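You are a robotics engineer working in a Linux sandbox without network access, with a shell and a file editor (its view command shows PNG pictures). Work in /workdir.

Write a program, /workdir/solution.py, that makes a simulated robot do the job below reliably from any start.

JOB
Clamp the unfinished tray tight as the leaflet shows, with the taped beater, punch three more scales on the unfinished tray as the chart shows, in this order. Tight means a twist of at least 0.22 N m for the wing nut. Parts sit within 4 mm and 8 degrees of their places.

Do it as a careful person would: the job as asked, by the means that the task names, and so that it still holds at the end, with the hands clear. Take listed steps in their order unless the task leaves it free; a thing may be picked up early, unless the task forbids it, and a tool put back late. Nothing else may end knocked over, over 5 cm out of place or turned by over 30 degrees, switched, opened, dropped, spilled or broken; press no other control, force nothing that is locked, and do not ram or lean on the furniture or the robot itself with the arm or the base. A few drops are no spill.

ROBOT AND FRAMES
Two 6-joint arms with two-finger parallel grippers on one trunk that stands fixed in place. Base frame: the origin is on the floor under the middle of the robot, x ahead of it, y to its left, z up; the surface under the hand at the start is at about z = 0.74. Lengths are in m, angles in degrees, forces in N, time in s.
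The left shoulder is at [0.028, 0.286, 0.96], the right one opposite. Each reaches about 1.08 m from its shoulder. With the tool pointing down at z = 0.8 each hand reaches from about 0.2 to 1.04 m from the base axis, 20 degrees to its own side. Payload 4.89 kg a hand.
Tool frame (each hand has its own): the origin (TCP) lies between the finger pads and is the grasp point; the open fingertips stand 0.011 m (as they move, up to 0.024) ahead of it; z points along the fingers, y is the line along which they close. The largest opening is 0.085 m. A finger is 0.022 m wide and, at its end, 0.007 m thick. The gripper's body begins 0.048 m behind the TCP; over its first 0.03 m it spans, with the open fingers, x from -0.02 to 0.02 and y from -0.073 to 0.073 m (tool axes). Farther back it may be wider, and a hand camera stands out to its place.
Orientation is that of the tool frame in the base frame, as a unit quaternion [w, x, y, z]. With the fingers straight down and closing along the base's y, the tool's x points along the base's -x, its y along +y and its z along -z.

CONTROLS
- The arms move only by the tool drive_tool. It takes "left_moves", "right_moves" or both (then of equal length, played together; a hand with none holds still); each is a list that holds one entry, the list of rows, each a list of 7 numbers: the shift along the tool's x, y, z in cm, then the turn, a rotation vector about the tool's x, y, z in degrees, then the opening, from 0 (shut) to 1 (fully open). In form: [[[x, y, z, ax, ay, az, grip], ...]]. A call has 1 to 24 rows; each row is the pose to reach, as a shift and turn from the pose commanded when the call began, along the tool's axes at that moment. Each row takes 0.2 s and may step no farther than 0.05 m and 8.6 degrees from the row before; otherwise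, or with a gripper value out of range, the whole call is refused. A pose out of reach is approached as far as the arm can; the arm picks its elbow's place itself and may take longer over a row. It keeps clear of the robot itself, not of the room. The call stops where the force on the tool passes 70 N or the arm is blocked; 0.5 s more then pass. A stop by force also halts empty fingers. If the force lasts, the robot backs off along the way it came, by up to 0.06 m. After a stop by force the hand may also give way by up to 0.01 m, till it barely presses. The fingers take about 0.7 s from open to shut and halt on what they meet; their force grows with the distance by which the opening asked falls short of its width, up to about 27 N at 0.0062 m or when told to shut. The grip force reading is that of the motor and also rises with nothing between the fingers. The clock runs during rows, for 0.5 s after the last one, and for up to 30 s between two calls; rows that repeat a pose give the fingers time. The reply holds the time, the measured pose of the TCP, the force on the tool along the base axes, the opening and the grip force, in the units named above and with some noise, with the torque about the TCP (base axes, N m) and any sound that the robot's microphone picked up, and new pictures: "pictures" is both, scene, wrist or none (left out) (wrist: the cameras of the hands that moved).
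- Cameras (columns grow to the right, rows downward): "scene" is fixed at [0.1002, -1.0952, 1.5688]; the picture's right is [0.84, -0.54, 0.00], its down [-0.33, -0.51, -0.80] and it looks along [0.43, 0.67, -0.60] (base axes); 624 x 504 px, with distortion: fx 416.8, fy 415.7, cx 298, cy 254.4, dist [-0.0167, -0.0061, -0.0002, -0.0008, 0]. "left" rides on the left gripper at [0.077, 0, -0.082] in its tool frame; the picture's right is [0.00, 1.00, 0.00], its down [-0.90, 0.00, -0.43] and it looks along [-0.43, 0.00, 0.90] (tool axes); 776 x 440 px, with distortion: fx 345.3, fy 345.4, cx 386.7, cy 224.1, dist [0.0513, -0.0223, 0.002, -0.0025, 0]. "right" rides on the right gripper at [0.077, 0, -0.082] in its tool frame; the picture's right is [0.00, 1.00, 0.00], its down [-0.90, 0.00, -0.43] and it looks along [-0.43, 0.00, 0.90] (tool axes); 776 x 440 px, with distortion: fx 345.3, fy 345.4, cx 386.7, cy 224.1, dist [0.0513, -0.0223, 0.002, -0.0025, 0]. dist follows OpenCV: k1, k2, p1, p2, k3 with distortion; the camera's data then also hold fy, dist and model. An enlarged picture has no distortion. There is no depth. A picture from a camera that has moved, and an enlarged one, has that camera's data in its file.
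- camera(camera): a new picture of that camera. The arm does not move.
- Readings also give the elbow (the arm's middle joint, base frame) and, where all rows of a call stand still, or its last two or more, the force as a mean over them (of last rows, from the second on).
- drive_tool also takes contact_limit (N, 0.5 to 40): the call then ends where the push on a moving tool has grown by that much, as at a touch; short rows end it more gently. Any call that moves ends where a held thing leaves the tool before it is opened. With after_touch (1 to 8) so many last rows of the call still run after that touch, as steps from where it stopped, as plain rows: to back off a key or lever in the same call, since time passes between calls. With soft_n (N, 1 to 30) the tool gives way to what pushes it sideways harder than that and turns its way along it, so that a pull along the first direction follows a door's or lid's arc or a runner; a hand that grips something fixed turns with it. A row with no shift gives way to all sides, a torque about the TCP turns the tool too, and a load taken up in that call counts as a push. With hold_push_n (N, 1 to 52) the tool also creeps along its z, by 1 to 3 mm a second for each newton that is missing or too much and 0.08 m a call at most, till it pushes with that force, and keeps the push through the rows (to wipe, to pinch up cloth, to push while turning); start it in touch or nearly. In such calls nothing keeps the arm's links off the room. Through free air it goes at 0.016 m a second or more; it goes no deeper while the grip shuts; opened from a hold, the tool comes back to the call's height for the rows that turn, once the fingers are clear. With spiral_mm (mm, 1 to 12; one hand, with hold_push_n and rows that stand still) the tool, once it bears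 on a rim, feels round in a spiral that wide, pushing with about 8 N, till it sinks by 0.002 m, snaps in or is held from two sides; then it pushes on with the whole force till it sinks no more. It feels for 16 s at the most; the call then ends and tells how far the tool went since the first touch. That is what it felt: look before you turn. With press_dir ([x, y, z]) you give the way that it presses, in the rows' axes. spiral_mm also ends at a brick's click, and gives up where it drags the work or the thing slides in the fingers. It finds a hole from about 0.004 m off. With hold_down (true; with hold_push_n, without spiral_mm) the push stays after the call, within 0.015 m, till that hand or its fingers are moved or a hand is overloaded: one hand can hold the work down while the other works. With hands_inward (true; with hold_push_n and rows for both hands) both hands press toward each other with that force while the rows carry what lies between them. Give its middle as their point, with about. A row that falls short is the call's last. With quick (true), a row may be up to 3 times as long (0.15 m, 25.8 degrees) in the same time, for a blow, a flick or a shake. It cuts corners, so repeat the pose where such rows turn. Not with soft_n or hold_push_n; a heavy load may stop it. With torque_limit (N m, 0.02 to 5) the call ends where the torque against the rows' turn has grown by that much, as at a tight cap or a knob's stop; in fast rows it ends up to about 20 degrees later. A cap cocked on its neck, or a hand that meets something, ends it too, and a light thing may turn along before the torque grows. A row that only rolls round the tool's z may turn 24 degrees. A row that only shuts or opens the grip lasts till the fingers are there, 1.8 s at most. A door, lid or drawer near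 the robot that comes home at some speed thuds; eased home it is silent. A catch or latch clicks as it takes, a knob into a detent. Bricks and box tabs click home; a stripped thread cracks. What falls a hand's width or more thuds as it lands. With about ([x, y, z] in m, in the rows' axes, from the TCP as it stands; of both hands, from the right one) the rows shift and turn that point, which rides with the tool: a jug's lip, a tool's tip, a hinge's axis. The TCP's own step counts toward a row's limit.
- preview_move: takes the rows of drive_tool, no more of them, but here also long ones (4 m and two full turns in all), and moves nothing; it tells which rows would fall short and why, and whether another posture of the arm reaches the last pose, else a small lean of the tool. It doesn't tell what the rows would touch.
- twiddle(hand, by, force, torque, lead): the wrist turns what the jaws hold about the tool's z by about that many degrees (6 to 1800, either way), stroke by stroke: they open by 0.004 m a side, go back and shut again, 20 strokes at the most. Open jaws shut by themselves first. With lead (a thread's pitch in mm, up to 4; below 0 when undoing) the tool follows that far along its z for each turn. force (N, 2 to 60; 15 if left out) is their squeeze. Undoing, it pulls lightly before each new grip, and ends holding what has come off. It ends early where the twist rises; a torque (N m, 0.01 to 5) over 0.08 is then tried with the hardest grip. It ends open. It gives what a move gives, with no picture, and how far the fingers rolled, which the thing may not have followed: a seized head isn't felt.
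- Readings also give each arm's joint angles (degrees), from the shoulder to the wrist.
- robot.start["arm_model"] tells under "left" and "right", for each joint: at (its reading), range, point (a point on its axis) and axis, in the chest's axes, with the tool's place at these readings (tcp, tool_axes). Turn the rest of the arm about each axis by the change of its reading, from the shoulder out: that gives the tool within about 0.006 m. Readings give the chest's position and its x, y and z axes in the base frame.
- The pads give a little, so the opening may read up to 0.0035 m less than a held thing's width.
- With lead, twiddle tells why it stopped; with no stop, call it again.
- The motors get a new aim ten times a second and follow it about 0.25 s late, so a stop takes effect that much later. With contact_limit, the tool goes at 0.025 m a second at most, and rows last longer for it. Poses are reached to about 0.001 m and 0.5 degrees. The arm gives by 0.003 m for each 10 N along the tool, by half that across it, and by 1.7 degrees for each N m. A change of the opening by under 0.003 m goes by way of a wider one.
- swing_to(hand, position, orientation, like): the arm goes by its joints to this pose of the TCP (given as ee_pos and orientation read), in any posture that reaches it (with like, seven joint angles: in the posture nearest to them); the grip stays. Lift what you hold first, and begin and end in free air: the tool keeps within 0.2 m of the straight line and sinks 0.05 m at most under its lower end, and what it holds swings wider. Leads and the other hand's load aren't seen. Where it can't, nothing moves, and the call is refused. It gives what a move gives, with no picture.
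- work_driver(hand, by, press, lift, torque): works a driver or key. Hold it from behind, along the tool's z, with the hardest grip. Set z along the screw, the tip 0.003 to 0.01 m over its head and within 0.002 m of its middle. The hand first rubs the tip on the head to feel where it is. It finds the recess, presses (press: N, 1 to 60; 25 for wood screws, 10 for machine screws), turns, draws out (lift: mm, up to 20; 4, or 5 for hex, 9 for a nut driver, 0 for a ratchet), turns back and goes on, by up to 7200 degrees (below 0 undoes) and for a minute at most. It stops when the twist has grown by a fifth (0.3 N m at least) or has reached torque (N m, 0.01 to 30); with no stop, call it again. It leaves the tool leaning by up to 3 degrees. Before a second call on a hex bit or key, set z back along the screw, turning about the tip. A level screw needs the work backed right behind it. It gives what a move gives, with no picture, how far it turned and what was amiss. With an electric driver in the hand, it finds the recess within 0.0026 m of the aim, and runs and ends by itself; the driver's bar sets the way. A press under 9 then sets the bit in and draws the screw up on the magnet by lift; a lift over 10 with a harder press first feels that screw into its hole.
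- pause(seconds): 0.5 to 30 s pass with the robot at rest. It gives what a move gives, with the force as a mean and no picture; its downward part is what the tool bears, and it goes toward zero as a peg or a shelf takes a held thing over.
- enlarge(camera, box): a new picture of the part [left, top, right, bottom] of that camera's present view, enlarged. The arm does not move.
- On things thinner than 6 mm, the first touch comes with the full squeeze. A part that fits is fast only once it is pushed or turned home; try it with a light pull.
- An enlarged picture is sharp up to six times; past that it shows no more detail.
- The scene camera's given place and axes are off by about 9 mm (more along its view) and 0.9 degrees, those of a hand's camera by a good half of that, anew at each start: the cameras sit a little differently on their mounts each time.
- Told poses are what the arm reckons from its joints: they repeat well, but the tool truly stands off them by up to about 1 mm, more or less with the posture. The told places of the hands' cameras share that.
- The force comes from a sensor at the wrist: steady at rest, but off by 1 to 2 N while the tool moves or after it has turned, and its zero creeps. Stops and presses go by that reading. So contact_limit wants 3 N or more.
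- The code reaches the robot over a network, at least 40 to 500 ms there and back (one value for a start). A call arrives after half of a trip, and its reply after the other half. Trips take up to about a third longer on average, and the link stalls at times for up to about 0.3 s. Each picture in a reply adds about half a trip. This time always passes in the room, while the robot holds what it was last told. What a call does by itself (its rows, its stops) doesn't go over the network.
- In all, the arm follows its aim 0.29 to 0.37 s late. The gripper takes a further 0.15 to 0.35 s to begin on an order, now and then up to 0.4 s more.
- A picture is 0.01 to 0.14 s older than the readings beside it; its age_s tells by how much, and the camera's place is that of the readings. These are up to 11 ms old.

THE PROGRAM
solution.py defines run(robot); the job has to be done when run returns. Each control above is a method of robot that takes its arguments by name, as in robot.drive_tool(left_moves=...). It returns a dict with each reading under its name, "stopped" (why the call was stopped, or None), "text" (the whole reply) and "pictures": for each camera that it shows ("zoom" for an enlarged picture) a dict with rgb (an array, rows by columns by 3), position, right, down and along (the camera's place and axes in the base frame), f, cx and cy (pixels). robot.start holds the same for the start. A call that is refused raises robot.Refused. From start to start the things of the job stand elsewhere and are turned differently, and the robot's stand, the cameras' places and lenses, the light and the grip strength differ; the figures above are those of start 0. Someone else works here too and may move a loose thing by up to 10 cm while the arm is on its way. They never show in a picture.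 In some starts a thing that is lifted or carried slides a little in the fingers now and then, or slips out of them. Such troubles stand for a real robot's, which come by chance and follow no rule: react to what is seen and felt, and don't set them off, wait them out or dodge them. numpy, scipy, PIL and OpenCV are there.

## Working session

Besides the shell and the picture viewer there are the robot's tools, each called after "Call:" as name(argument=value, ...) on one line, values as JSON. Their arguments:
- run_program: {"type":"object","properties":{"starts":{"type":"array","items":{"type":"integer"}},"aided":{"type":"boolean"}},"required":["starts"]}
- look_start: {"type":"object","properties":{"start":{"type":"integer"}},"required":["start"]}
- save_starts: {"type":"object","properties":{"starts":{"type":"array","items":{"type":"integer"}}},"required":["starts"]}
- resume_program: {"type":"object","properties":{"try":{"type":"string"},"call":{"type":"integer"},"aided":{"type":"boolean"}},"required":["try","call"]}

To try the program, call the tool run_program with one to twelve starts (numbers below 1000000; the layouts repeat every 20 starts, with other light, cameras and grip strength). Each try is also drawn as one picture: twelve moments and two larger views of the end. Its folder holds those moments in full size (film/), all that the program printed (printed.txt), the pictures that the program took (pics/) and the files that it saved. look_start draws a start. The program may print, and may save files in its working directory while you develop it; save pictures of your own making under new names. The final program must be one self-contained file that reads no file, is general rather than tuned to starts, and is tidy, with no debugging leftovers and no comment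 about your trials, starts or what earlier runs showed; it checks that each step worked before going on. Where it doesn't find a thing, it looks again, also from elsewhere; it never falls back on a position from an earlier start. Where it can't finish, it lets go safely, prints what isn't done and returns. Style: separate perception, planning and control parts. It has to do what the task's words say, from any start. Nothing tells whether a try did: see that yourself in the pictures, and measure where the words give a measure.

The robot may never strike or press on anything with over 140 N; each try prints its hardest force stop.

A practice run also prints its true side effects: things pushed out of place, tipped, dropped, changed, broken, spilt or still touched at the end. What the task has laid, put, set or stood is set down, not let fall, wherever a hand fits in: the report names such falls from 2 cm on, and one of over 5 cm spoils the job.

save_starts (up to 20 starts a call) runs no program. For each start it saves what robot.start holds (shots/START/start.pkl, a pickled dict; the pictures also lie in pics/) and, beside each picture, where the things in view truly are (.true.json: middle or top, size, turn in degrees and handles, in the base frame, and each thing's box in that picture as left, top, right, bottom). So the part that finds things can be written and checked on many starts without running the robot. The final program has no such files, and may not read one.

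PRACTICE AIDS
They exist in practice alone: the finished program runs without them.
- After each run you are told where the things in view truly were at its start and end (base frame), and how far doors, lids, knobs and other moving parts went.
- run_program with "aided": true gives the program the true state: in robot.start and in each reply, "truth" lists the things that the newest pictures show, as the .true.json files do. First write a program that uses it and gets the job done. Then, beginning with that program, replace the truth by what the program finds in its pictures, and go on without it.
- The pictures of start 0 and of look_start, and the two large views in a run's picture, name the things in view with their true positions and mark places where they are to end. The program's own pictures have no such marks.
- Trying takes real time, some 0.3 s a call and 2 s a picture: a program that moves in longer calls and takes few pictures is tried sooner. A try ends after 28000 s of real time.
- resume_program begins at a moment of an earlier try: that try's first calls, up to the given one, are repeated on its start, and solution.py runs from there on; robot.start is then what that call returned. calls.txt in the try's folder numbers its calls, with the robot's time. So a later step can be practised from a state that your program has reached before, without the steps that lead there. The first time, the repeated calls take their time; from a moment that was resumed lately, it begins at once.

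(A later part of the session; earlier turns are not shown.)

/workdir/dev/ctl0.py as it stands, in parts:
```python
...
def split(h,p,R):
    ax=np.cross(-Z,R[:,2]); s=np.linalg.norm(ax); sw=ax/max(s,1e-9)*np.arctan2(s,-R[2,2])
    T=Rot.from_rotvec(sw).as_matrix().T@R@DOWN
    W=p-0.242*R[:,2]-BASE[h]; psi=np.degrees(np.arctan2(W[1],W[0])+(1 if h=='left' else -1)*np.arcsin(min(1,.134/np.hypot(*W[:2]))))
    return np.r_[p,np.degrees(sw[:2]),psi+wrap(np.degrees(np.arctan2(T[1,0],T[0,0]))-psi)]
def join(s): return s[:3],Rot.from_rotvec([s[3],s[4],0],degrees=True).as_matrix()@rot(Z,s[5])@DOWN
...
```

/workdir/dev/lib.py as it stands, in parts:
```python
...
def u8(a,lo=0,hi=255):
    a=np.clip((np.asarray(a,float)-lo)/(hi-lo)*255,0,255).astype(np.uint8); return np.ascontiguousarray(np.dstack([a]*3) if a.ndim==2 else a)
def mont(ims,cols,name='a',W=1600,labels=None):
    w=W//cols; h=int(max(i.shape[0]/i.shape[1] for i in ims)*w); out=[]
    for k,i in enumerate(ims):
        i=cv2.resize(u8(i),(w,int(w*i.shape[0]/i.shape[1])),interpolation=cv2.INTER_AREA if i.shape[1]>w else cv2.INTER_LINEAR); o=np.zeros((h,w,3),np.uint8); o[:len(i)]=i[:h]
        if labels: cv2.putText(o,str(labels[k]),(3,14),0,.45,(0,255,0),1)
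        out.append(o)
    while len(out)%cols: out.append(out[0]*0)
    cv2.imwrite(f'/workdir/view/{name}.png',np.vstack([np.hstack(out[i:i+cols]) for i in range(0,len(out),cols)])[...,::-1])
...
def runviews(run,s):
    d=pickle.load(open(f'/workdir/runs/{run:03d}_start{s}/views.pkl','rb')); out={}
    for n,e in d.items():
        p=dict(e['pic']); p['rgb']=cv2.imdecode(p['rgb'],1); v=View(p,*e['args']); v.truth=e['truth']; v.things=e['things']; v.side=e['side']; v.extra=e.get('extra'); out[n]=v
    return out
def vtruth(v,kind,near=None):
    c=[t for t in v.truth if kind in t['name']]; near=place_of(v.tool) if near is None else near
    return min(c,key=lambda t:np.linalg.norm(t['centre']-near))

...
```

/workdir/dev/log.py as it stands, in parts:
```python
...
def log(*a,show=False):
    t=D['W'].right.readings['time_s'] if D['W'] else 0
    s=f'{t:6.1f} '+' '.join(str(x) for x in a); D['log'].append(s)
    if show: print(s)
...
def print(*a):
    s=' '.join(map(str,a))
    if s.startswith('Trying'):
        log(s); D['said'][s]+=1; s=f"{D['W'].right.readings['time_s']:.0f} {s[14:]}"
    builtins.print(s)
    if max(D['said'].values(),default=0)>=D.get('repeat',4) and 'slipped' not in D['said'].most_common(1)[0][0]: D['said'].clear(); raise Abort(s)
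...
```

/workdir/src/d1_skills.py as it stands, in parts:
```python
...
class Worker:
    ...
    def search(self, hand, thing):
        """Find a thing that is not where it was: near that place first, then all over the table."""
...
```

View /workdir/runs/049_start102/film.png

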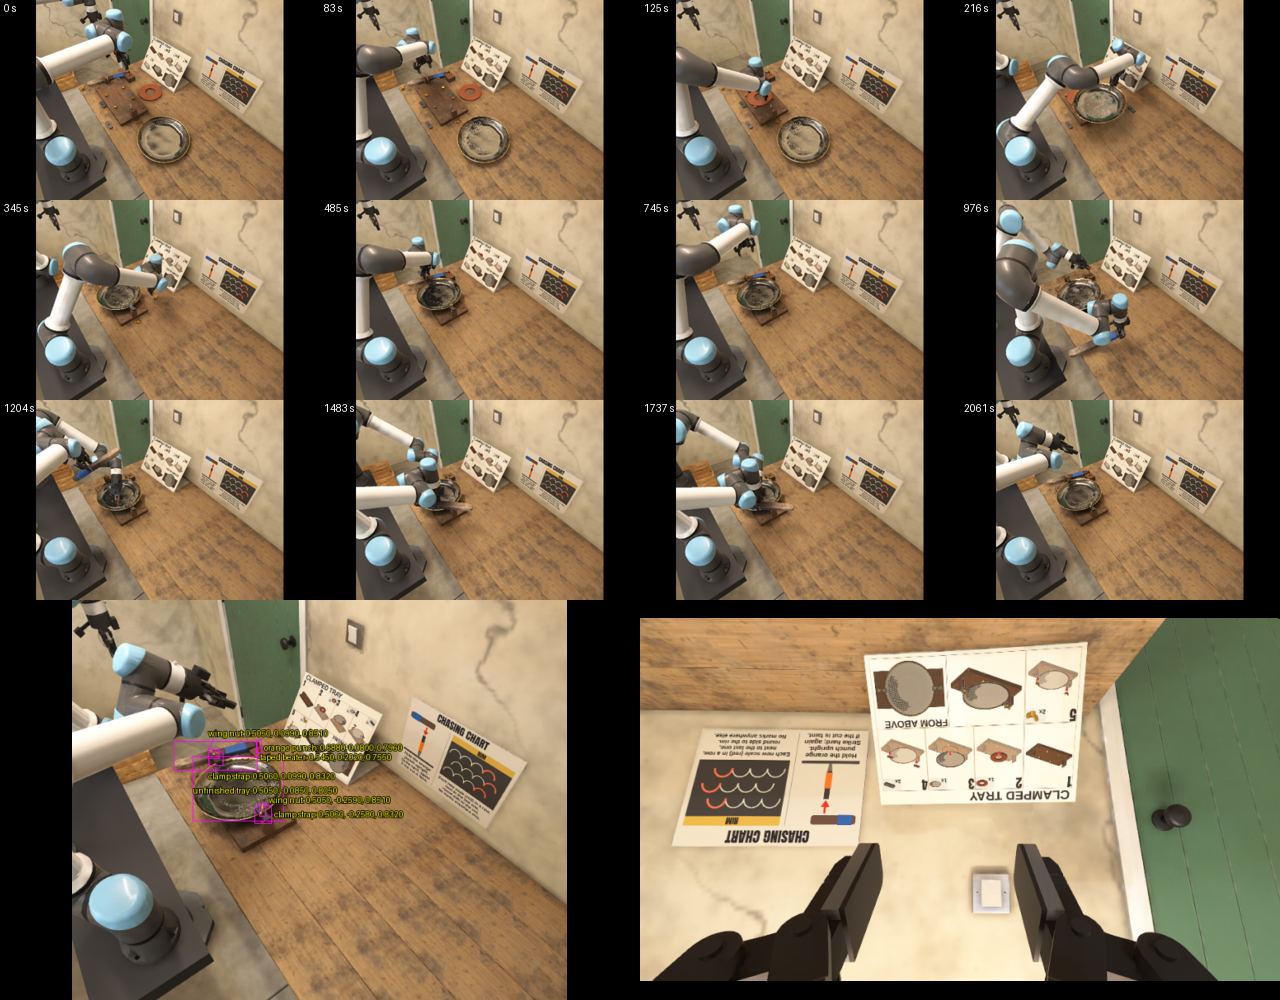

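```bash
cd /workdir/dev; export OMP_NUM_THREADS=1; cat > t40.py <<'E'
from lib import *
V=runviews(49,102)
ks=[k for k in V if 286<=k<=350]
print(ks)
ks=[288,301,305,307,342,346,348,377]
ims=[]
for k in ks:
    v=V[k]; ims.append(u8(v.rgb))
    try: t=vtruth(v,'beater'); print(k,{a:b for a,b in t.items() if a not in('name',)})
    except Exception as e: print(k,e)
mont(ims,3,labels=ks)
E
python t40.py; cat ../src/b2_shapes.py ../src/a1_sizes.py
```

```text
[288, 292, 294, 296, 299, 301, 303, 305, 307, 319, 321, 323, 326, 328, 330, 333, 335, 337, 340, 342, 344, 346, 348]
288 {'centre': [0.54, 0.183, 0.755], 'size': [0.358, 0.047, 0.03], 'yaw': 167.0, 'tilt': 0, 'foot_top_z': [0.74, 0.77]}
301 {'centre': [0.54, 0.183, 0.755], 'size': [0.358, 0.047, 0.03], 'yaw': 167.0, 'tilt': 0, 'foot_top_z': [0.74, 0.77]}
305 {'centre': [0.54, 0.183, 0.755], 'size': [0.358, 0.047, 0.03], 'yaw': 167.0, 'tilt': 0, 'foot_top_z': [0.74, 0.77]}
307 {'centre': [0.54, 0.183, 0.755], 'size': [0.358, 0.047, 0.03], 'yaw': 167.0, 'tilt': 0, 'foot_top_z': [0.74, 0.77]}
342 {'centre': [0.524, 0.031, 0.834], 'size': [0.358, 0.047, 0.03], 'yaw': -129.0, 'tilt': 10, 'foot_top_z': [0.79, 0.877]}
346 {'centre': [0.524, 0.031, 0.834], 'size': [0.358, 0.047, 0.03], 'yaw': -129.0, 'tilt': 10, 'foot_top_z': [0.79, 0.877]}
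348 {'centre': [0.524, 0.031, 0.834], 'size': [0.358, 0.047, 0.03], 'yaw': -129.0, 'tilt': 10, 'foot_top_z': [0.79, 0.877]}
377 {'centre': [0.356, -0.22, 0.844], 'size': [0.358, 0.047, 0.03], 'yaw': 147.0, 'tilt': 45, 'foot_top_z': [0.707, 0.982]}
# ---- What the things look like --------------------------------------------------------


def lathe(*profile, count=24):
    return np.vstack([ring(radius, z, count) for radius, z in profile])


def nut_wing(side):
    edge = [(7, 15), (10, 5.3), (18.8, 8.5), (20.5, 10.8), (23, 22), (22, 25), (19.9, 26.5), (13.9, 26.5),
            (11.6, 25)]
    return np.array([(side * x, y, z) for x, z in edge for y in (-2.8, 2.8)]) / 1000


def beater_length(*sections):
    """A length of the beater, from its cross-sections (x, half width, half height)."""
    corners = [(1, 0.62), (0.78, 1)]
    return np.array([(x, sy * a * half_y, BEATER_TOP / 2 + sz * b * half_z) for x, half_y, half_z in sections
                     for a, b in corners for sy in (-1, 1) for sz in (-1, 1)])


STOPS = [moved(turn(Z, angle), box((0.094, 0.110), (-0.008, 0.008), (BOARD_TOP, BOARD_TOP + 0.016)))
         for angle in (45, 135, 225, 315)]
BOLTS = [place + lathe((0.0075, 0), (0.007, 0.001))
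         for place in box((-0.0853, 0.0853), (-0.1908, 0.1908), (BOARD_TOP,))]
TAPE = beater_length((-0.132, 0.0238, 0.0153), (-0.040, 0.0238, 0.0153))
RINGS = [on_tray(ring(radius, 0, 60)) for radius in (0.066, 0.070, 0.074, 0.078, 0.1426, 0.1452, 0.1478)]
FIELD = [scale_arc(slot_pose(row, index), 7)
         for row, (first, last) in enumerate(FIELD_SPANS) for index in range(first, last + 1)]

SHAPES = {
    "board": Shape([(stop, "brass") for stop in STOPS] + [(bolt, "steel") for bolt in BOLTS]),
    "stud": Shape([(lathe((0.004, -0.034), (0.004, -0.0008), (0.0032, 0)), "steel")], spacing=0.0007),
    "block": Shape([(box(*[(-BLOCK_HALF, BLOCK_HALF)] * 2, (BLOCK_TOP,)), "edge")]),
    "pad": Shape([(lathe((PAD_OUTER, 0), (PAD_OUTER, 0.0125), (0.090, PAD_TOP), count=72), "red")],
                 [(ring(PAD_INNER, PAD_TOP, 48), "edge")], spacing=0.005),
    "tray": Shape([(lathe((TRAY_RADIUS, 0.0405), (0.1595, TRAY_TOP), count=120), "brass")], spacing=0.006),
    "rings": Shape(curves=[(line, "line") for line in RINGS]),
    "chasing": Shape(curves=[(line, "line") for line in RINGS + FIELD]),
    "strap": Shape([(box(*[(-half, half) for half in STRAP_HALF], (0, STRAP_TOP)), "steel")],
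                   [(ring(0.005, STRAP_TOP, 32), "edge")], shiny_bar=True),
    "nut": Shape([(lathe((0.0105, 0), (0.0105, 0.0015), (0.0077, 0.0152)), "brass"),
                  (nut_wing(1), "brass"), (nut_wing(-1), "brass")], spacing=0.0012),
    "tape": Shape([(TAPE, "blue")]),
    "beater": Shape([(TAPE, "blue"),
                     (beater_length((-0.179, 0.008, 0.007), (-0.173, 0.017, 0.012), (-0.158, 0.0225, 0.0145),
                                    (0.145, 0.0235, 0.015), (0.171, 0.017, 0.012), (0.179, 0.008, 0.007)),
                      "dull")], spacing=0.004),
    "punch": Shape([(lathe((0.006, 0.0245), (0.0067, 0.0265), (0.0064, 0.063), (0.0058, 0.066)), "orange"),
                    (lathe((0.0055, 0.066), (0.0055, 0.0915)), "black")], spacing=0.001),
    "standing punch": Shape([(lathe((SLEEVE_RADIUS, 0.037), (SLEEVE_RADIUS, 0.060)), "orange")],
                            spacing=0.001),
}

UPRIGHT = np.eye(4)
RESTS = {
    "strap": [UPRIGHT, shift(0, STRAP_TOP / 2, STRAP_HALF[1]) @ turn(X, 90)],
    "nut": [UPRIGHT, shift(0, 0.012, 0.011) @ turn(X, 103), shift(0, 0, NUT_TOP) @ turn(X, 180)],
    "beater": [UPRIGHT, shift(0, BEATER_TOP / 2, BEATER_HALF[1]) @ turn(X, 90)],
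    "punch": [shift(0, 0, SLEEVE_RADIUS) @ turn(Y, 90)],
    "standing punch": [shift(0, 0, HOLE_FLOOR)],
}
ROUND = ("pad", "tray", "standing punch")


def box(x, y, z):
    """The corners of a box that spans the given ranges."""
    return np.array(list(itertools.product(x, y, z)), float)


def arc(radius, z, angles=np.linspace(-60, 60, 9)):
    return radius * heading(angles) + z * Z


def ring(radius, z, count=24):
    return arc(radius, z, np.arange(count) * 360.0 / count)


# ---- The hand -------------------------------------------------------------------------

FULL_OPENING = 0.085
CAMERA = shift(0.077, 0, -0.082) @ turn(Z, 90) @ turn(X, -25.52)


def tip_reach(opening):
    """How far the fingertips stand ahead of the TCP."""
    return np.sqrt(0.057 ** 2 - (opening / 2 - 0.006) ** 2) - 0.0327


def finger_solids(opening):
    """The corners of the pads, backings, knuckles and links in the tool's frame."""
    half, tip = opening / 2, tip_reach(opening)
    one = [box((-0.011, 0.011), (half, half + 0.008), (tip - 0.038, tip)),
           box((-0.008, 0.008), (half + 0.008, half + 0.016), (tip - 0.040, tip - 0.007)),
           box((-0.015, 0.015), (half + 0.006, half + 0.028), (tip - 0.052, tip - 0.035)),
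           np.vstack([box((-0.020, 0.020), (half + 0.002, half + 0.031), (tip - 0.051,)),
                      box((-0.020, 0.020), (0.007, 0.063 + 0.22 * half), (-0.090, -0.075))])]
    return one + [corners * [1, -1, 1] for corners in one]


# ---- The things: each has its own frame, with the origin in the middle of its foot -----

TABLE = 0.740
BOARD_HALF, BOARD_TOP = (0.109, 0.217), 0.030
STUD_Y, STUD_TOP, HEEL_Y, HEEL_TOP = 0.179, 0.1207, 0.205, 0.087
BLOCK_HALF, BLOCK_TOP, HOLE_FLOOR = 0.032, 0.045, 0.008
PAD_OUTER, PAD_INNER, PAD_TOP = 0.0915, 0.041, 0.014
TRAY_RADIUS, TRAY_TOP = 0.161, 0.042
STRAP_HALF, STRAP_TOP = (0.033, 0.012), 0.012
NUT_SPAN, NUT_TOP = 0.046, 0.0265
BEATER_HALF, BEATER_TOP = (0.179, 0.0235), 0.030
PUNCH_LENGTH, SLEEVE_RADIUS = 0.096, 0.0066

SCALE_RADIUS, FIELD_BEARING = 0.0064, 25.4
ROW_RADII = 0.0754 + 0.0078 * np.arange(8)
ROW_SLOTS = (36, 40, 43, 47, 51, 55, 59, 62)
FIELD_SPANS = ((-5, 5), (-6, 5), (-7, 6), (-8, 7), (-8, 7), (-10, 7), (-10, 8), (-11, 8))


def tray_height(radius):
    """The height of the tray's inner face over its foot."""
    return np.interp(radius, [0.105, 0.110, 0.115, 0.120, 0.125, 0.130, 0.1426, 0.148, 0.159],
                     [0.011, 0.0119, 0.0129, 0.0142, 0.0159, 0.0182, 0.0267, 0.0327, 0.042])


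def on_tray(points):
    return np.c_[points[:, :2], tray_height(np.hypot(points[:, 0], points[:, 1]))]


def slot_pose(row, index):
    """A scale's place in the tray's frame, x toward the rim. The index falls clockwise."""
    angle = FIELD_BEARING + (index + row % 2 / 2) * 360.0 / ROW_SLOTS[row]
    return turn(Z, angle) @ shift(ROW_RADII[row], 0, tray_height(ROW_RADII[row]))


def scale_arc(slot, count=9, half_angle=75):
    return on_tray(moved(slot, SCALE_RADIUS * heading(np.linspace(-half_angle, half_angle, count))))
```

View /workdir/view/a.png

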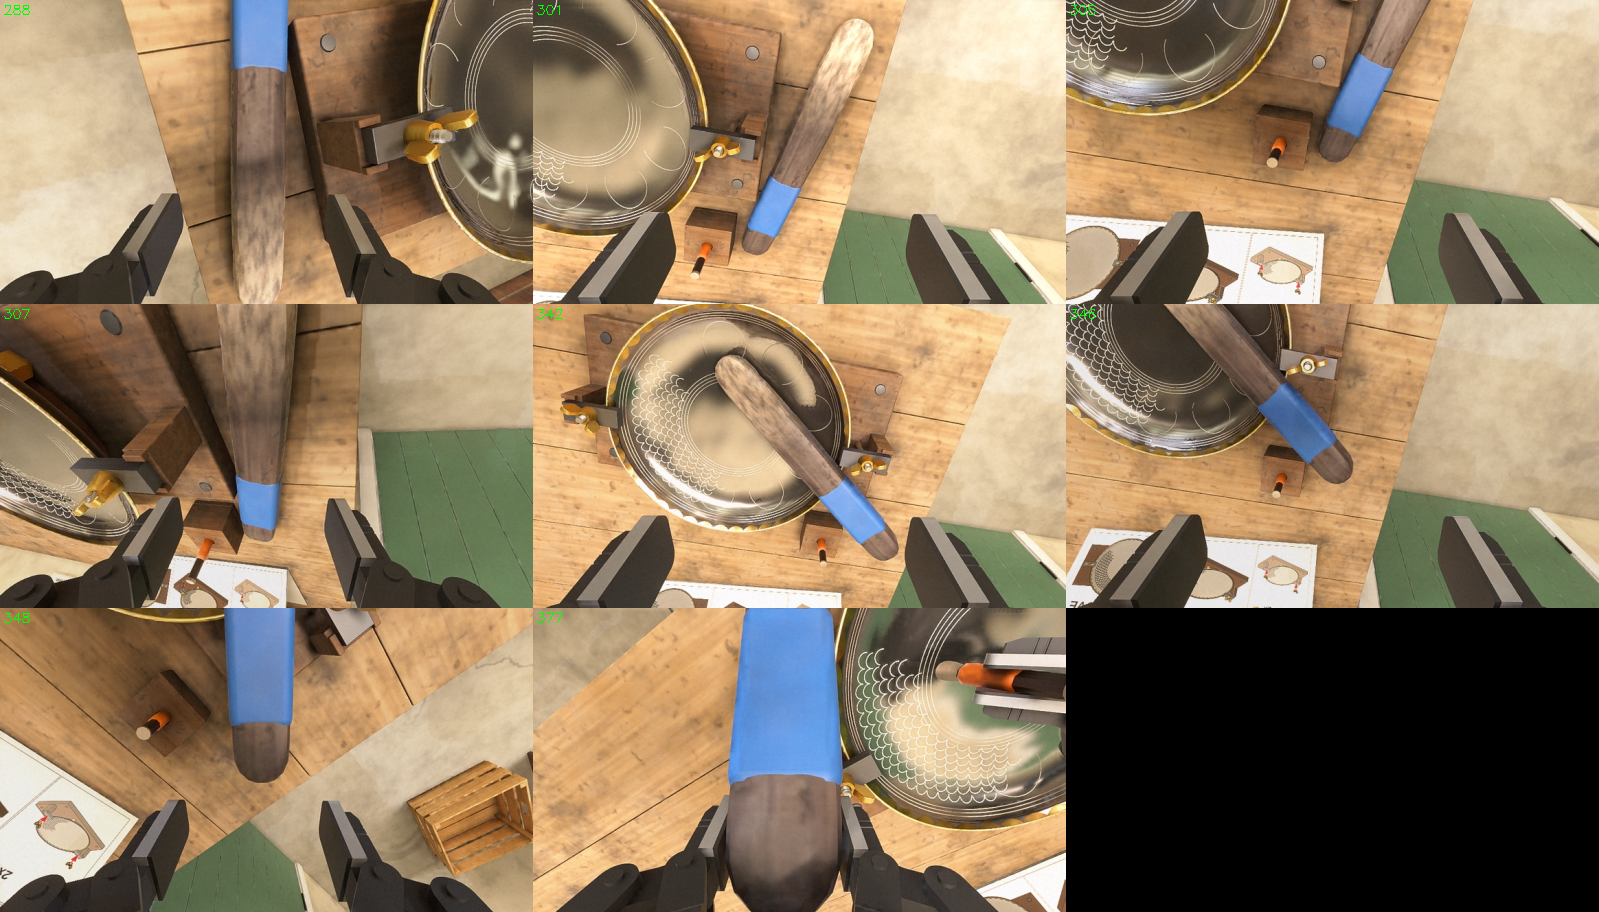

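```bash
cd /workdir; cat src/b1_fit.py src/b3_find.py; sed -n 1,128p src/b5_read.py
```

```text
# ---- Fitting a shape's outline to pictures --------------------------------------------

LEVEL = np.array([0.02, 0.02, 0, 0, 0, 0.5])
BETWEEN_PADS = np.array([0.01, 0.001, 0.01, 0, 0.2, 0])
FREE = np.array([0.02, 0.02, 0.02, 0.3, 0.3, 0.5])


class Shape:
    """What a thing looks like: convex solids of a colour each, and curves ("edge" or bright "line").

    Of a shiny bar only the upper face shows its own colour; its sides mirror what it lies on.
    """

    def __init__(self, solids=(), curves=(), spacing=0.002, shiny_bar=False):
        self.solids, self.spacing, self.shiny_bar = solids, spacing, shiny_bar
        self.curves = {}
        for cue in {cue for _, cue in curves}:
            lines = [line for line, its_cue in curves if its_cue == cue]
            self.curves[cue] = (np.vstack(lines), unit(np.vstack([np.gradient(p, axis=0) for p in lines])))

    def outline(self, pose, view, with_curves=True, masked=True):
        """The outline as seen: a list of (cue, points in the thing's frame, normals in the picture)."""
        parts, hulls = [], []
        for corners, cue in self.solids:
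            if self.shiny_bar:
                corners = corners[corners @ unit(pose[2, :3] ** 9) > (corners @ unit(pose[2, :3] ** 9)).mean()]
            pixels = view.project(moved(pose, corners))
            order = cv2.convexHull(pixels.astype(np.float32), returnPoints=False)[:, 0]
            loop = np.r_[order, order[0]]
            sides = np.diff(pixels[loop], axis=0)
            normals = unit(sides[:, ::-1] * [1, -1])
            lengths = np.r_[0, np.cumsum(np.linalg.norm(np.diff(corners[loop], axis=0), axis=1))]
            marks = np.arange(self.spacing / 2, lengths[-1], self.spacing)
            points = np.stack([np.interp(marks, lengths, axis) for axis in corners[loop].T], 1)
            parts.append((cue, points, normals[np.searchsorted(lengths, marks) - 1]))
            hulls.append((normals, (normals * pixels[order]).sum(1)))
        for cue, (points, tangents) in self.curves.items() if with_curves else ():
            along = view.project(moved(pose, points + 1e-4 * tangents)) - view.project(moved(pose, points))
            parts.append((cue, points, unit(along[:, ::-1] * [1, -1])))
        seen = []
        for k, (cue, points, normals) in enumerate(parts):
            placed = moved(pose, points)
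            pixels = view.project(placed)
            keep = (sample(view.clear, pixels[None])[0] >= 0.99 * masked) & (view.depth(placed) > 0.02)
            for j, (planes, offsets) in enumerate(hulls):
                if j != k and k < len(hulls) and (j < k or parts[j][0] == cue):
                    keep &= (pixels @ planes.T - offsets).max(1) > 1.5
            if keep.any():
                seen.append((cue, points[keep], normals[keep]))
        return seen


def across(view, image, pixels, normals, offsets):
    """An image's values along the outline's normals, averaged over a short stretch of the outline."""
    places = pixels[:, None] + offsets[..., None] * normals[:, None]
    along = normals[:, None, ::-1] * [1.2, -1.2]
    values = sum(sample(image, places + k * along) for k in (-1, 0, 1)) / 3
    return values, sample(view.clear, places) > 0.99


def cue_strength(view, cue, pixels, normals, offsets, width):
    """How strongly the cue shows at each offset along each normal; width is its blur, in offsets."""
    def smooth(rows, sigma):
        return cv2.GaussianBlur(rows, (int(3 * sigma) * 2 + 3, 1), sigma, borderType=cv2.BORDER_REPLICATE)

    values, clear = across(view, view.colour(cue) if cue in COLOURS else view.rgb, pixels, normals, offsets)
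    if cue == "line":
        level = np.log(values.mean(2) + 25)
        strength = 12 * (smooth(level, width) - smooth(level, 2.2 * width))
    elif cue == "edge":
        level = np.log(smooth(values, width) + 30)
        slope = np.gradient(level - 0.6 * level.mean(2, keepdims=True), axis=1)
        strength = 12 * width * np.linalg.norm(slope, axis=2)
    else:
        strength = -3 * width * np.gradient(smooth(values, width), axis=1)
    strength = np.maximum(strength, 0) * (smooth(clear.astype(np.float32), 2 * width) > 0.98)
    return strength / (strength.max(1, keepdims=True) + 0.25)


def fit_once(shape, pose, views, reach, freedom, pivot, fine):
    """Move the pose so that its outline falls on what the pictures show within reach of it."""
    steps = np.linspace(-1.25, 1.25, 51)
    nudges = [pivot @ screw(1e-4 * row) @ inverse(pivot) @ pose for row in np.diag(freedom)]
    slopes, strengths = [], []
    for view in views:
        for cue, points, normals in shape.outline(pose, view, fine):
            placed = moved(pose, points)
            pixels = view.project(placed)
            span = np.maximum(reach * view.focal[0] / view.depth(placed), 3.0)[:, None]
            width = max(1.0, 16 / span.mean())
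            cue = "edge" if fine and cue in COLOURS else cue
            strengths.append(cue_strength(view, cue, pixels, normals, span * steps, width) ** 3)
            drift = [((view.project(moved(nudge, points)) - pixels) * normals).sum(1) for nudge in nudges]
            slopes.append(np.stack(drift, 1) / span * 1e4)
    if not slopes:
        return pose
    slopes, strengths, change = np.vstack(slopes), np.vstack(strengths), np.zeros(6)
    for window in np.geomspace(0.7, 0.15, 9):
        weights = strengths * np.exp(-0.5 * ((steps - (slopes @ change)[:, None]) / window) ** 2)
        aims = weights @ steps / (weights.sum(1) + 1e-9)
        weighted = slopes.T * weights.max(1)
        change = np.linalg.solve(weighted @ slopes + 4 * window ** 2 * np.eye(6), weighted @ aims)
    return pivot @ screw(change * freedom) @ inverse(pivot) @ pose


def fit(shape, pose, views, reaches, freedom=LEVEL, pivot=None):
    """Fit in passes of falling reach: by colour first, by sharp edges and curves at the end.

    freedom gives how far the pose may be off along and about the pivot's axes.
    """
    for reach in reaches:
        about = shift(place_of(pose)) if pivot is None else pivot
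        pose = fit_once(shape, pose, views, reach, freedom, about, fine=reach < 0.0026)
    return pose


def likeness(shape, pose, views):
    """How much of the shape's outline shows as a border of its colour, from 0 to 1."""
    borders = [np.zeros(12)]
    for view in views:
        step = max(0.0015 / view.pixel_size(place_of(pose)), 1.6)
        for cue, points, normals in shape.outline(pose, view, with_curves=False):
            if cue in COLOURS:
                pixels = view.project(moved(pose, points))
                values, clear = across(view, view.colour(cue), pixels, normals, np.array([[-step, step]]))
                borders.append((values[:, 0] - values[:, 1])[clear.all(1)])
    return float(np.concatenate(borders).mean())


# ---- Finding things -------------------------------------------------------------------

NO_SPIN = np.array([1, 1, 1, 1, 1, 0])


def ranked(fits):
    """These pairs of a score and a pose, the best first."""
    return sorted(fits, key=lambda entry: -entry[0])


def colour_map(views, colour, points):
    """The mean of a colour at the grid's points, over the views that show each."""
    total, count = 0.0, 0.0
    for view in views:
        pixels = view.project(points)
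        clear = sample(view.clear, pixels)
        total, count = total + clear * sample(view.colour(colour), pixels), count + clear
    return total / np.maximum(count, 1)


def outline_kernel(solids, cell):
    """A filter that answers to colour just inside the solids' outline from above, and none outside."""
    half = int(max(np.abs(corners[:, :2]).max() for corners in solids) / cell) + 6
    body = np.zeros((2 * half + 1,) * 2, np.float32)
    for corners in solids:
        fill_hull(body, corners[:, :2] / cell + half, 1)
    disc = cv2.getStructuringElement(cv2.MORPH_ELLIPSE, (7, 7))
    inner, outer = body - cv2.erode(body, disc), cv2.dilate(body, disc) - body
    return inner / inner.sum() - outer / outer.sum()


def guesses(kind, views, region, ground, vacant):
    """Rough poses, each way that the thing can lie, at which its main colour has the right outline."""
    grid, shape = Grid(*region, 0.002), SHAPES[kind]
    colour, heights = shape.solids[0][1], ground(grid.xy)
    for rest in RESTS.get(kind, [UPRIGHT]):
        solids = [moved(rest, corners) for corners, cue in shape.solids if cue == colour]
        middle = np.vstack(solids).mean(0)
        evidence = colour_map(views, colour, grid.points(heights + middle[2]))
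        size = np.linalg.norm(np.vstack(solids) - middle, axis=1).max()
        yaws = [0] if kind in ROUND else np.arange(0, 180, 0.35 / size)
        answers = np.array([cv2.filter2D(evidence, -1, outline_kernel(
            [moved(turn(Z, yaw), corners - middle) for corners in solids], grid.cell),
            borderType=cv2.BORDER_CONSTANT) for yaw in yaws])
        peaks = answers.max(0)
        peaks[peaks > 0.06] *= vacant(grid.points(heights + middle[2])[peaks > 0.06])
        enough = max(0.061, 0.4 * peaks.max())
        for _ in range(8):
            _, peak, _, (column, row) = cv2.minMaxLoc(peaks)
            if peak < enough:
                break
            cv2.circle(peaks, (column, row), 14, 0, -1)
            yaw = yaws[answers[:, row, column].argmax()]
            place = shift(grid.xy[row, column], heights[row, column])
            yield [place @ turn(Z, yaw + extra) @ shift(-middle[:2], 0) @ rest
                   for extra in ([0] if kind in ROUND else range(0, 360, 45))]


def best_views(views, kind, pose, count=6):
    """The views that show the most of a thing, the most steeply."""
    points = moved(pose, np.vstack([corners for corners, _ in SHAPES[kind].solids]))
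    merits = [view.shows(points) * unit(place_of(view.pose) - place_of(pose))[2] for view in views]
    return [views[k] for k in np.argsort(merits)[::-1][:count] if merits[k] >= 0.5 * max(merits)]


def flat_ground(xy):
    return np.full(xy.shape[:-1], TABLE)


def find(kind, views, region=BENCH, ground=flat_ground, vacant=lambda points: True):
    """All places where such a thing may rest level on the ground: (likeness, pose), the best first."""
    shape, found = SHAPES[kind], []
    for poses in guesses(kind, views, region, ground, vacant):
        chosen = best_views(views, kind, poses[0])
        fitted = [fit(shape, pose, chosen[:3], (0.012, 0.006, 0.003)) for pose in poses]
        found += [(likeness(shape, pose, chosen), pose) for pose in fitted]
    kept = []
    for score, pose in ranked(found):
        if all(level_gap(middle_of(kind, pose), middle_of(kind, other)) > 0.024 for _, other in kept):
            kept.append((score, pose))
    return kept


def middle_of(kind, pose):
    corners = np.vstack([corners for corners, _ in SHAPES[kind].solids])
    return moved(pose, (corners.min(0) + corners.max(0)) / 2)


def line_map(view, point):
    """Thin bright lines, such as the chased ones near this point, from 0 to 1."""
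    width = max(0.0005 / view.pixel_size(point), 0.8)
    level = np.log(view.rgb.mean(2) + 25)
    return np.clip(25 * (blur(level, width) - blur(level, 2.2 * width)), 0, 1) * view.clear


def field_scores(pose, views, turns):
    """How well the field of scales lies on bright lines, with the tray turned by each of these angles."""
    points = np.array([moved(pose @ turn(Z, angle), np.vstack(FIELD)) for angle in turns])
    hits, seen = 0.0, 30.0
    for view in views:
        pixels = view.project(points)
        hits = hits + sample(line_map(view, place_of(pose)), pixels).sum(1)
        seen = seen + sample(view.clear, pixels).sum(1)
    return hits / seen


def settle_tray(pose, views, freedom=LEVEL):
    """From a pose that is nearly right: how clearly the field of scales fits, and the pose where it does."""
    pose = fit(SHAPES["chasing"], pose, views, (0.0015, 0.001), freedom)
    score, *beside = field_scores(pose, views, (0, -3, -2, 2, 3))
    return float((score - np.mean(beside)) / (np.mean(beside) + 0.15)), pose


def fit_tray(pose, views, freedom=LEVEL, turn_range=180):
    """The same from a rough pose: by the rim first, then by the rings, then by the field."""
    pose = fit(SHAPES["tray"], pose, views, (0.012, 0.006, 0.004, 0.003), freedom * NO_SPIN)
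    pose = fit(SHAPES["rings"], pose, views, (0.0015,), LEVEL * NO_SPIN)
    turns = np.arange(-turn_range, turn_range, 0.5)
    return settle_tray(pose @ turn(Z, turns[field_scores(pose, views, turns).argmax()]), views, freedom)


def map_table(views, grid):
    """Where the table top is, and where something that is not wood hides it in every view."""
    wood, seen = np.zeros((2, *grid.xy.shape[:2]), bool)
    for view in views:
        pixels = view.project(grid.points(TABLE))
        clear = sample(view.clear, pixels) > 0.99
        wood |= clear & (sample(blur(view.colour("wood"), 1.5), pixels) > 0.6)
        seen |= clear
    mostly = blur(colour_map(views, "wood", grid.points(TABLE)), 1.0) > 0.7
    mostly = cv2.morphologyEx(mostly.astype(np.uint8), cv2.MORPH_OPEN, np.ones((5, 5)))
    top = np.zeros(wood.shape, np.uint8)
    fill_hull(top, max(cv2.findContours(mostly, cv2.RETR_EXTERNAL, cv2.CHAIN_APPROX_SIMPLE)[0],
                       key=cv2.contourArea)[:, 0], 1)
    return top > 0, seen & ~wood


# ---- Reading the bench ----------------------------------------------------------------

COUNTS = {"tray": 1, "pad": 1, "beater": 1, "strap": 2, "nut": 2}
COARSE, FINE = (0.012, 0.006, 0.003), (0.0015, 0.001)


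def candidates(bench, thing, views, region):
    """Where in this region a thing may lie: on the table, on the board, or on a round thing."""
    if thing.kind in SMALL:
        return small_candidates(bench, thing, views, region)
    feet = ring(0.06, 0, 6)[:, :2] if thing.kind in ROUND else [0]
    region = region[0] - max(BULKS[thing.kind]), region[1] + max(BULKS[thing.kind])

    def ground(xy):
        return np.max([bench.ground(xy + foot, (thing,)) for foot in feet], 0)

    found = find(thing.kind, views, region, ground, lambda points: bench.vacant(points, (thing,)))
    return [entry for entry in found if entry[0] > 0.12]


def read_bench(views):
    """The bench as the survey shows it. A thing that does not show is marked as lost."""
    boards, punches = find("board", views), find("standing punch", views)
    if not boards or not punches or boards[0][0] < 0.35:
        return None
    board, grid = boards[0][1], Grid(*BENCH, 0.005)
    top, hidden = map_table(views, grid)
    bench = Bench(shift(place_of(board)) @ turn(Z, wrap(yaw_of(board), 180)), grid, top)
    block = shift(punches[0][1][:2, 3], TABLE) @ turn(Z, yaw_of(bench.board))
    bench.block = fit(SHAPES["block"], block, best_views(views, "block", block), (0.005, 0.003, *FINE))
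    bench.things.append(Thing("punch", raised(bench.block, HOLE_FLOOR)))
    for kind, count in COUNTS.items():
        if kind == "strap":
            bench.note_tall_things(hidden)
        least = 0.15 if kind == "tray" else 0.3
        poses = [pose for score, pose in find(kind, views, vacant=bench.vacant) if score > least]
        for k in range(count):
            thing = Thing(kind, poses[k] if k < len(poses) else board)
            thing.lost = k >= len(poses)
            if kind == "tray":
                thing.pose = fit_tray(thing.pose, best_views(views, kind, thing.pose, 3))[1]
            bench.things.append(thing)
    return bench


def locate_studs(studs, sightings, mount, far=0.47):
    """The studs' places, and the mount turned about a far point so that the near views agree too."""
    terms, offsets = [], []
    for k, (stud, views) in enumerate(zip(studs, sightings)):
        for view in views:
            seen = fit(SHAPES["stud"], stud, [view], (0.003, 0.0015, 0.0008), np.array([0.003, 0.003, 0, 0, 0, 0]))
            terms.append(np.c_[np.eye(2, 4, 2 * k), view.tool[:2, :2]])
            offsets.append((seen - stud)[:2, 3])
    *errors, bias = np.linalg.lstsq(np.vstack(terms), np.hstack(offsets), rcond=None)[0].reshape(3, 2)
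    nudge = np.cross(Z, bias @ CAMERA[:2, :3]) / (far - sightings[0][0].depth(place_of(studs[0])))
    return ([shift(error, 0) @ stud for error, stud in zip(errors, studs)],
            mount @ screw(np.r_[far * Z, nudge]) @ shift(-far * Z))


def sleeve_shows(pose, view):
    """How clearly the sleeve of a punch that stands in its hole shows there, however it leans."""
    facing = shift(place_of(pose)) @ turn(Z, bearing(place_of(view.pose) - place_of(pose)))
    sleeve = moved(facing, box((0.006,), (-0.003, 0, 0.003), (0.044, 0.052, 0.060)))
    return float(sample(view.colour("orange"), view.project(sleeve + ring(0.001, 0, 6)[:, None])).mean(1).max())


def refit(kind, pose, views, freedom=LEVEL):
    """A thing's exact pose near the believed one, and how well it fits there."""
    if kind == "tray":
        return fit_tray(pose, views, freedom)
    if is_standing(kind, pose):
        return min(sleeve_shows(pose, view) for view in views), pose
    pose = fit(SHAPES[kind], pose, views, COARSE + FINE, freedom * NO_SPIN if kind in ROUND else freedom)
    shapes = (kind, "tape") if kind == "beater" else (kind,)
    return np.mean([likeness(SHAPES[shape], pose, views) for shape in shapes]), pose


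def recheck(bench, thing, view):
    """The same from a hand close over it. One that leans far sees too flatly to measure anew."""
    kind, pose = thing.kind, thing.pose
    if kind == "tray":
        return 1.6 * settle_tray(pose, [view])[0], pose
    if lies_loose(kind, pose):
        views = masked_views(bench, thing, [view], bench.over_tray(thing.middle()))
        poses = [fit(SHAPES[kind], pose, views, reaches) for reaches in (SHARP, COARSE + FINE)]
        score, seen = ranked(zip(np.add(crispness(kind, poses, views), (0.04, 0)), poses))[0]
    else:
        score, seen = refit(kind, pose, [view])
    return score, pose if tilt_of(view.pose) < 125 and is_near(seen, pose, 0.005, 10) else seen


def examine(bench, thing, guess, views):
    """From close views, how a thing lies at a guessed place: level in one of its ways, or leaning."""
    kind, middle, size = thing.kind, middle_of(thing.kind, guess), max(BULKS[thing.kind]) + 0.04
    if not views:
        return 0.0, guess
    if is_standing(kind, guess):
        return refit(kind, guess, views)
    if kind in SMALL:
        return locate_small(bench, thing, middle, views)
    starts = [guess] + [pose for _, pose in candidates(bench, thing, views, (middle - 0.04, middle + 0.04))[:1]]
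    level = ranked(refit(kind, start, views) for start in starts)[0]
    leaning = refit(kind, fit(SHAPES[kind], level[1], views, (size / 5, size / 8), FREE), views, FREE)
    rise = middle_of(kind, leaning[1])[2] - middle_of(kind, level[1])[2]
    return leaning if leaning[0] > level[0] + 0.03 and abs(rise) > (0.002 if kind in ROUND else 0.005) else level


def refit_held(kind, pose, view):
    """A held thing's pose. It can slide along the pads and turn between them; a wide one also sags."""
    if kind == "beater":
        return locate_beater(pose, view)
    if kind == "punch":
        score, seen = locate_held_punch(pose, view)
        return pose @ shift(Z * place_of(inverse(pose) @ seen)) if score > 0.3 else None
    shape = SHAPES[kind]
    sag = np.array([0, 0, 0, 0.05 * (kind == "pad"), 0, 0])
    poses = [fit(shape, pose, [view], FINE, np.array([0.001, 0.001, 0, 0, 0, 0])),
             fit(shape, pose, [view], COARSE + FINE, BETWEEN_PADS + sag, view.tool)]
    kept, slid = crispness(kind, poses, [view]) if kind in SMALL else [likeness(shape, one, [view]) for one in poses]
    return poses[slid > kept + 0.05]


def wing_pose(pose, view):
    """The pose of a nut on its stud, however its wings stand, and how well it fits."""
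    spin = np.array([0.001, 0.001, 0, 0, 0, 0.5])
    return ranked(refit("nut", pose @ turn(Z, yaw), [view], spin) for yaw in range(0, 180, 30))[0]
```

```bash
cd /workdir/dev; cat > t41.py <<'E'
import re,glob,numpy as np
for d in sorted(glob.glob('../runs/04[789]_*')):
    L=open(d+'/log.txt').read().split('\n'); last=None; out=[]
    for l in L:
        m=re.search(r'(confirm|inspect) \d+ beater (\S+) \((\S+),(\S+),(\S+) y(\S+) t(\S+)\)',l)
        if m: last=[float(x) for x in m.groups()[2:]]
        m=re.search(r'^\s*(\S+) take \d+ beater \((\S+),(\S+),(\S+) y(\S+) t(\S+)\) w (\S+) cost (\d+) (.*)',l)
        if m and last and not m.group(9).strip():
            g=[float(x) for x in m.groups()[:8]]; a=np.radians(last[3]); dx=(g[1]-last[0])*np.cos(a)+(g[2]-last[1])*np.sin(a)
            out.append(f'| {g[0]:.0f} x{dx:.0f} t{180-g[5]:.0f} c{g[7]:.0f}')
        m=re.search(r'^\s*(\S+) Trying again: the (\w+) (slipped|has turned)',l)
        if m: out.append(f'!{m.group(2).upper()}@{float(m.group(1)):.0f}')
    print(d[8:],' '.join(out)[:330])
E
python t41.py; cd ..; grep -n "dull\|\"blue\"" src/b0_view.py; grep -n "SURE\|LIKELY" src/*.py | head; sed -n 1,60p src/b3_small.py
```

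```text
047_start60 !NUT@845 !NUT@910 !NUT@979
047_start66 !PAD@115 !STRAP@463 !STRAP@569
047_start67 !STRAP@151
047_start69 !PAD@110 !STRAP@435
047_start70 !PAD@147 !NUT@220 !PUNCH@1101 !PUNCH@1227
047_start71 !STRAP@348 !NUT@553 !NUT@757
047_start72 !STRAP@490
047_start73 
048_start80 | 737 x53 t17 c5 !BEATER@748 | 797 x-19 t0 c0 | 988 x-21 t0 c0
048_start81 | 757 x-20 t0 c0 | 1001 x-20 t0 c0
048_start82 | 752 x54 t24 c5 | 781 x-20 t0 c0
048_start83 | 753 x-20 t0 c2
048_start84 !NUT@365 | 1051 x19 t14 c5 | 1079 x-20 t0 c0
048_start85 | 700 x-20 t0 c0 !BEATER@928 | 1000 x-20 t0 c0
048_start86 | 864 x51 t1 c5
048_start87 | 741 x-14 t24 c7 | 772 x-20 t0 c0 !BEATER@776 | 823 x-19 t0 c0
048_start89 !STRAP@321 | 892 x20 t14 c5 !BEATER@896 | 1004 x20 t14 c5 | 1034 x-20 t0 c0 | 1207 x-20 t0 c0
048_start90 | 900 x21 t14 c5 | 934 x-20 t0 c0
048_start91 | 732 x-18 t10 c2 | 1061 x-20 t0 c0
048_start92 | 735 x-20 t0 c0
049_start102 | 789 x54 t24 c5 | 912 x-21 t4 c0 | 1068 x-20 t0 c0 | 1388 x-20 t0 c0 | 1610 x-20 t0 c0 | 1853 x-20 t0 c0
049_start104 !PAD@116 | 802 x50 t0 c5 | 832 x-20 t0 c0 !BEATER@878 | 948 x-20 t0 c0 | 1078 x-20 t0 c0 !BEATER@1082 | 1152 x-20 t0 c0 | 1268 x-20 t0 c0
049_start106 | 804 x-20 t0 c0
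049_start107 | 831 x-12 t17 c7 !BEATER@846 | 891 x-20 t0 c0 | 1039 x-19 t0 c0 | 1126 x-19 t0 c0
049_start109 | 741 x20 t14 c5 | 772 x-20 t0 c0
049_start93 !STRAP@150 | 864 x-20 t0 c0
049_start94 !NUT@329 !STRAP@557 | 1024 x-18 t10 c0 | 1162 x-20 t0 c0 | 1276 x-20 t0 c0 !BEATER@1280 | 1348 x-20 t0 c0 !PUNCH@1372 | 1595 x-18 t10 c2 !BEATER@1599 | 1643 x-18 t10 c2 | 1925 x-19 t0 c0
049_start95 | 761 x52 t10 c5 !BEATER@766
049_start96 | 860 x-20 t0 c0
049_start97 | 875 x-22 t10 c0 | 958 x-20 t0 c0 | 1081 x-20 t0 c0 | 1188 x-20 t0 c0 !BEATER@1192 | 1266 x-20 t0 c0 | 1581 x-20 t0 c0 | 1606 x-20 t0 c0 | 1632 x-20 t0 c0 | 1657 x-20 t0 c0 | 1682 x-20 t0 c0 | 1708 x-20 t0 c0 | 1733 x-20 t0 c0 | 1758 x-20 t0 c0 | 1784 x-20 t0 c0 | 1809 x-20 t0 c0 | 1834 x-21 t0 c0 | 1859 x-20 t0 c0 | 1884 x-21 
049_start98 !PAD@157 | 867 x-20 t0 c2 | 1056 x-20 t0 c0
049_start99 | 710 x-20 t0 c2
30:    "dull": lambda red, yellow, light: ramp(red + yellow, -0.06, -0.20),
31:    "blue": lambda red, yellow, light: ramp(red + yellow, -0.68, -1.00),
src/b3_small.py:5:UNSEEN, LIKELY = 0.42, 0.45
src/b3_small.py:6:SURE = {"strap": 0.66, "nut": 0.52, "punch": 0.52, "pad": LIKELY, "tray": LIKELY, "beater": LIKELY}
src/b3_small.py:107:    return [entry for entry in ranked(found) if entry[0] > SURE[kind] - 0.06]
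src/d1_skills.py:113:        thing.lost = score < SURE[thing.kind]
src/d1_skills.py:134:        if score < LIKELY:
# ---- Finding a small part that has fallen, however it lies ----------------------------

SMALL = ("strap", "nut", "punch")
WAYS = heading(np.arange(0, 360, 22.5))[:, :2]
UNSEEN, LIKELY = 0.42, 0.45
SURE = {"strap": 0.66, "nut": 0.52, "punch": 0.52, "pad": LIKELY, "tray": LIKELY, "beater": LIKELY}
SHARP = (0.0025, 0.0025, 0.0015, 0.001)
ROLLS = {"strap": (0, 45, 90, -45), "nut": (0, 35, 70, 105, 140, 180), "punch": (0,)}


class Edges:
    """A patch of a view as maps of sharp edges, one for each way that an edge of each colour can face."""

    def __init__(self, view, shape, point, radius, cell, slack):
        self.view, self.shape, self.maps = view.patch(point, radius, cell), shape, {}
        level = np.log(blur(cv2.morphologyEx(self.view.rgb, cv2.MORPH_OPEN, np.ones((3, 3))), 0.6) + 30)
        slopes = np.stack(np.gradient(level - 0.5 * level.mean(2, keepdims=True), axis=(1, 0)), -1)
        energy = (slopes ** 2).sum((2, 3))
        edges = [ramp((3 * ((slopes @ way) ** 2).sum(2) - 2 * energy) / (blur(energy, 2.5) + 2e-5), 0.5, 1.4)
                 for way in WAYS]
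        hidden = cv2.erode(self.view.clear, np.ones((5, 5))) < 0.99
        disc = cv2.getStructuringElement(cv2.MORPH_ELLIPSE, (2 * slack + 1,) * 2)
        for cue in {cue for _, cue in shape.solids} | set(shape.curves):
            colour = self.view.colour(cue) if cue in COLOURS else self.view.clear
            inside = np.array([np.roll(colour, np.rint(1.5 * way).astype(int), (1, 0)) for way in WAYS])
            borders = np.maximum(edges * ramp(inside, -0.1, 0.5), inside - np.roll(inside, len(WAYS) // 2, 0))
            maps = np.array([blur(cv2.dilate(border, disc), 0.6 * slack) for border in borders], np.float32)
            self.maps[cue] = np.where(hidden, np.float32(UNSEEN), maps - 0.3 * np.roll(maps, len(WAYS) // 4, 0))

    def match(self, pose, reach=0):
        """How well the outline lies on edges, for each shift of up to reach pixels."""
        total, count = np.full((2 * reach + 1,) * 2, UNSEEN * 10), 10
        for cue, points, normals in self.shape.outline(pose, self.view, masked=False):
            windows = sliding_window_view(self.maps[cue], total.shape, (1, 2))
            pixels = np.rint(self.view.project(moved(pose, points))).astype(int) - reach
            columns, rows = np.clip(pixels, 0, windows.shape[1] - 1).T
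            total, count = total + windows[(normals @ WAYS.T).argmax(1), rows, columns].sum(0), count + len(points)
        return total / count


def attitudes(kind, step):
    """Poses with a part's middle at the origin that cover all the ways in which it can lie or lean."""
    lying = shift(-middle_of(kind, RESTS[kind][0])) @ RESTS[kind][0]
    slopes = np.arange(0 if kind == "strap" else -5, 6) * 1.4 * step
    return [turn(Z, yaw) @ turn(Y, slope) @ turn(X, roll) @ lying
            for yaw in np.arange(0, 360, step) for slope in slopes[abs(slopes) < 75] for roll in ROLLS[kind]]


def sweep(kind, views, places, cell, count):
    """Try a part in every attitude at each of these nearby places. Gives the best few (score, pose)."""
    middle, size = places.mean(0), max(BULKS[kind][0], BULKS[kind][2] / 2)
    reach = int(np.linalg.norm(places - middle, axis=1).max() / cell) + 1
    seen = [Edges(view, SHAPES[kind], middle, reach * cell + 1.3 * size, cell, 2) for view in views]
    offsets = [(edges.view.project(places) - edges.view.project(middle))[None] + reach for edges in seen]
    found = []
    for pose in attitudes(kind, np.degrees(6 * cell / min(size, 0.035))):
        scores = np.mean([sample(edges.match(shift(middle) @ pose, reach), offset)[0]
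                          for edges, offset in zip(seen, offsets)], 0)
        found.append((scores.max(), shift(places[scores.argmax()]) @ pose))
    return ranked(found)[:count]
```

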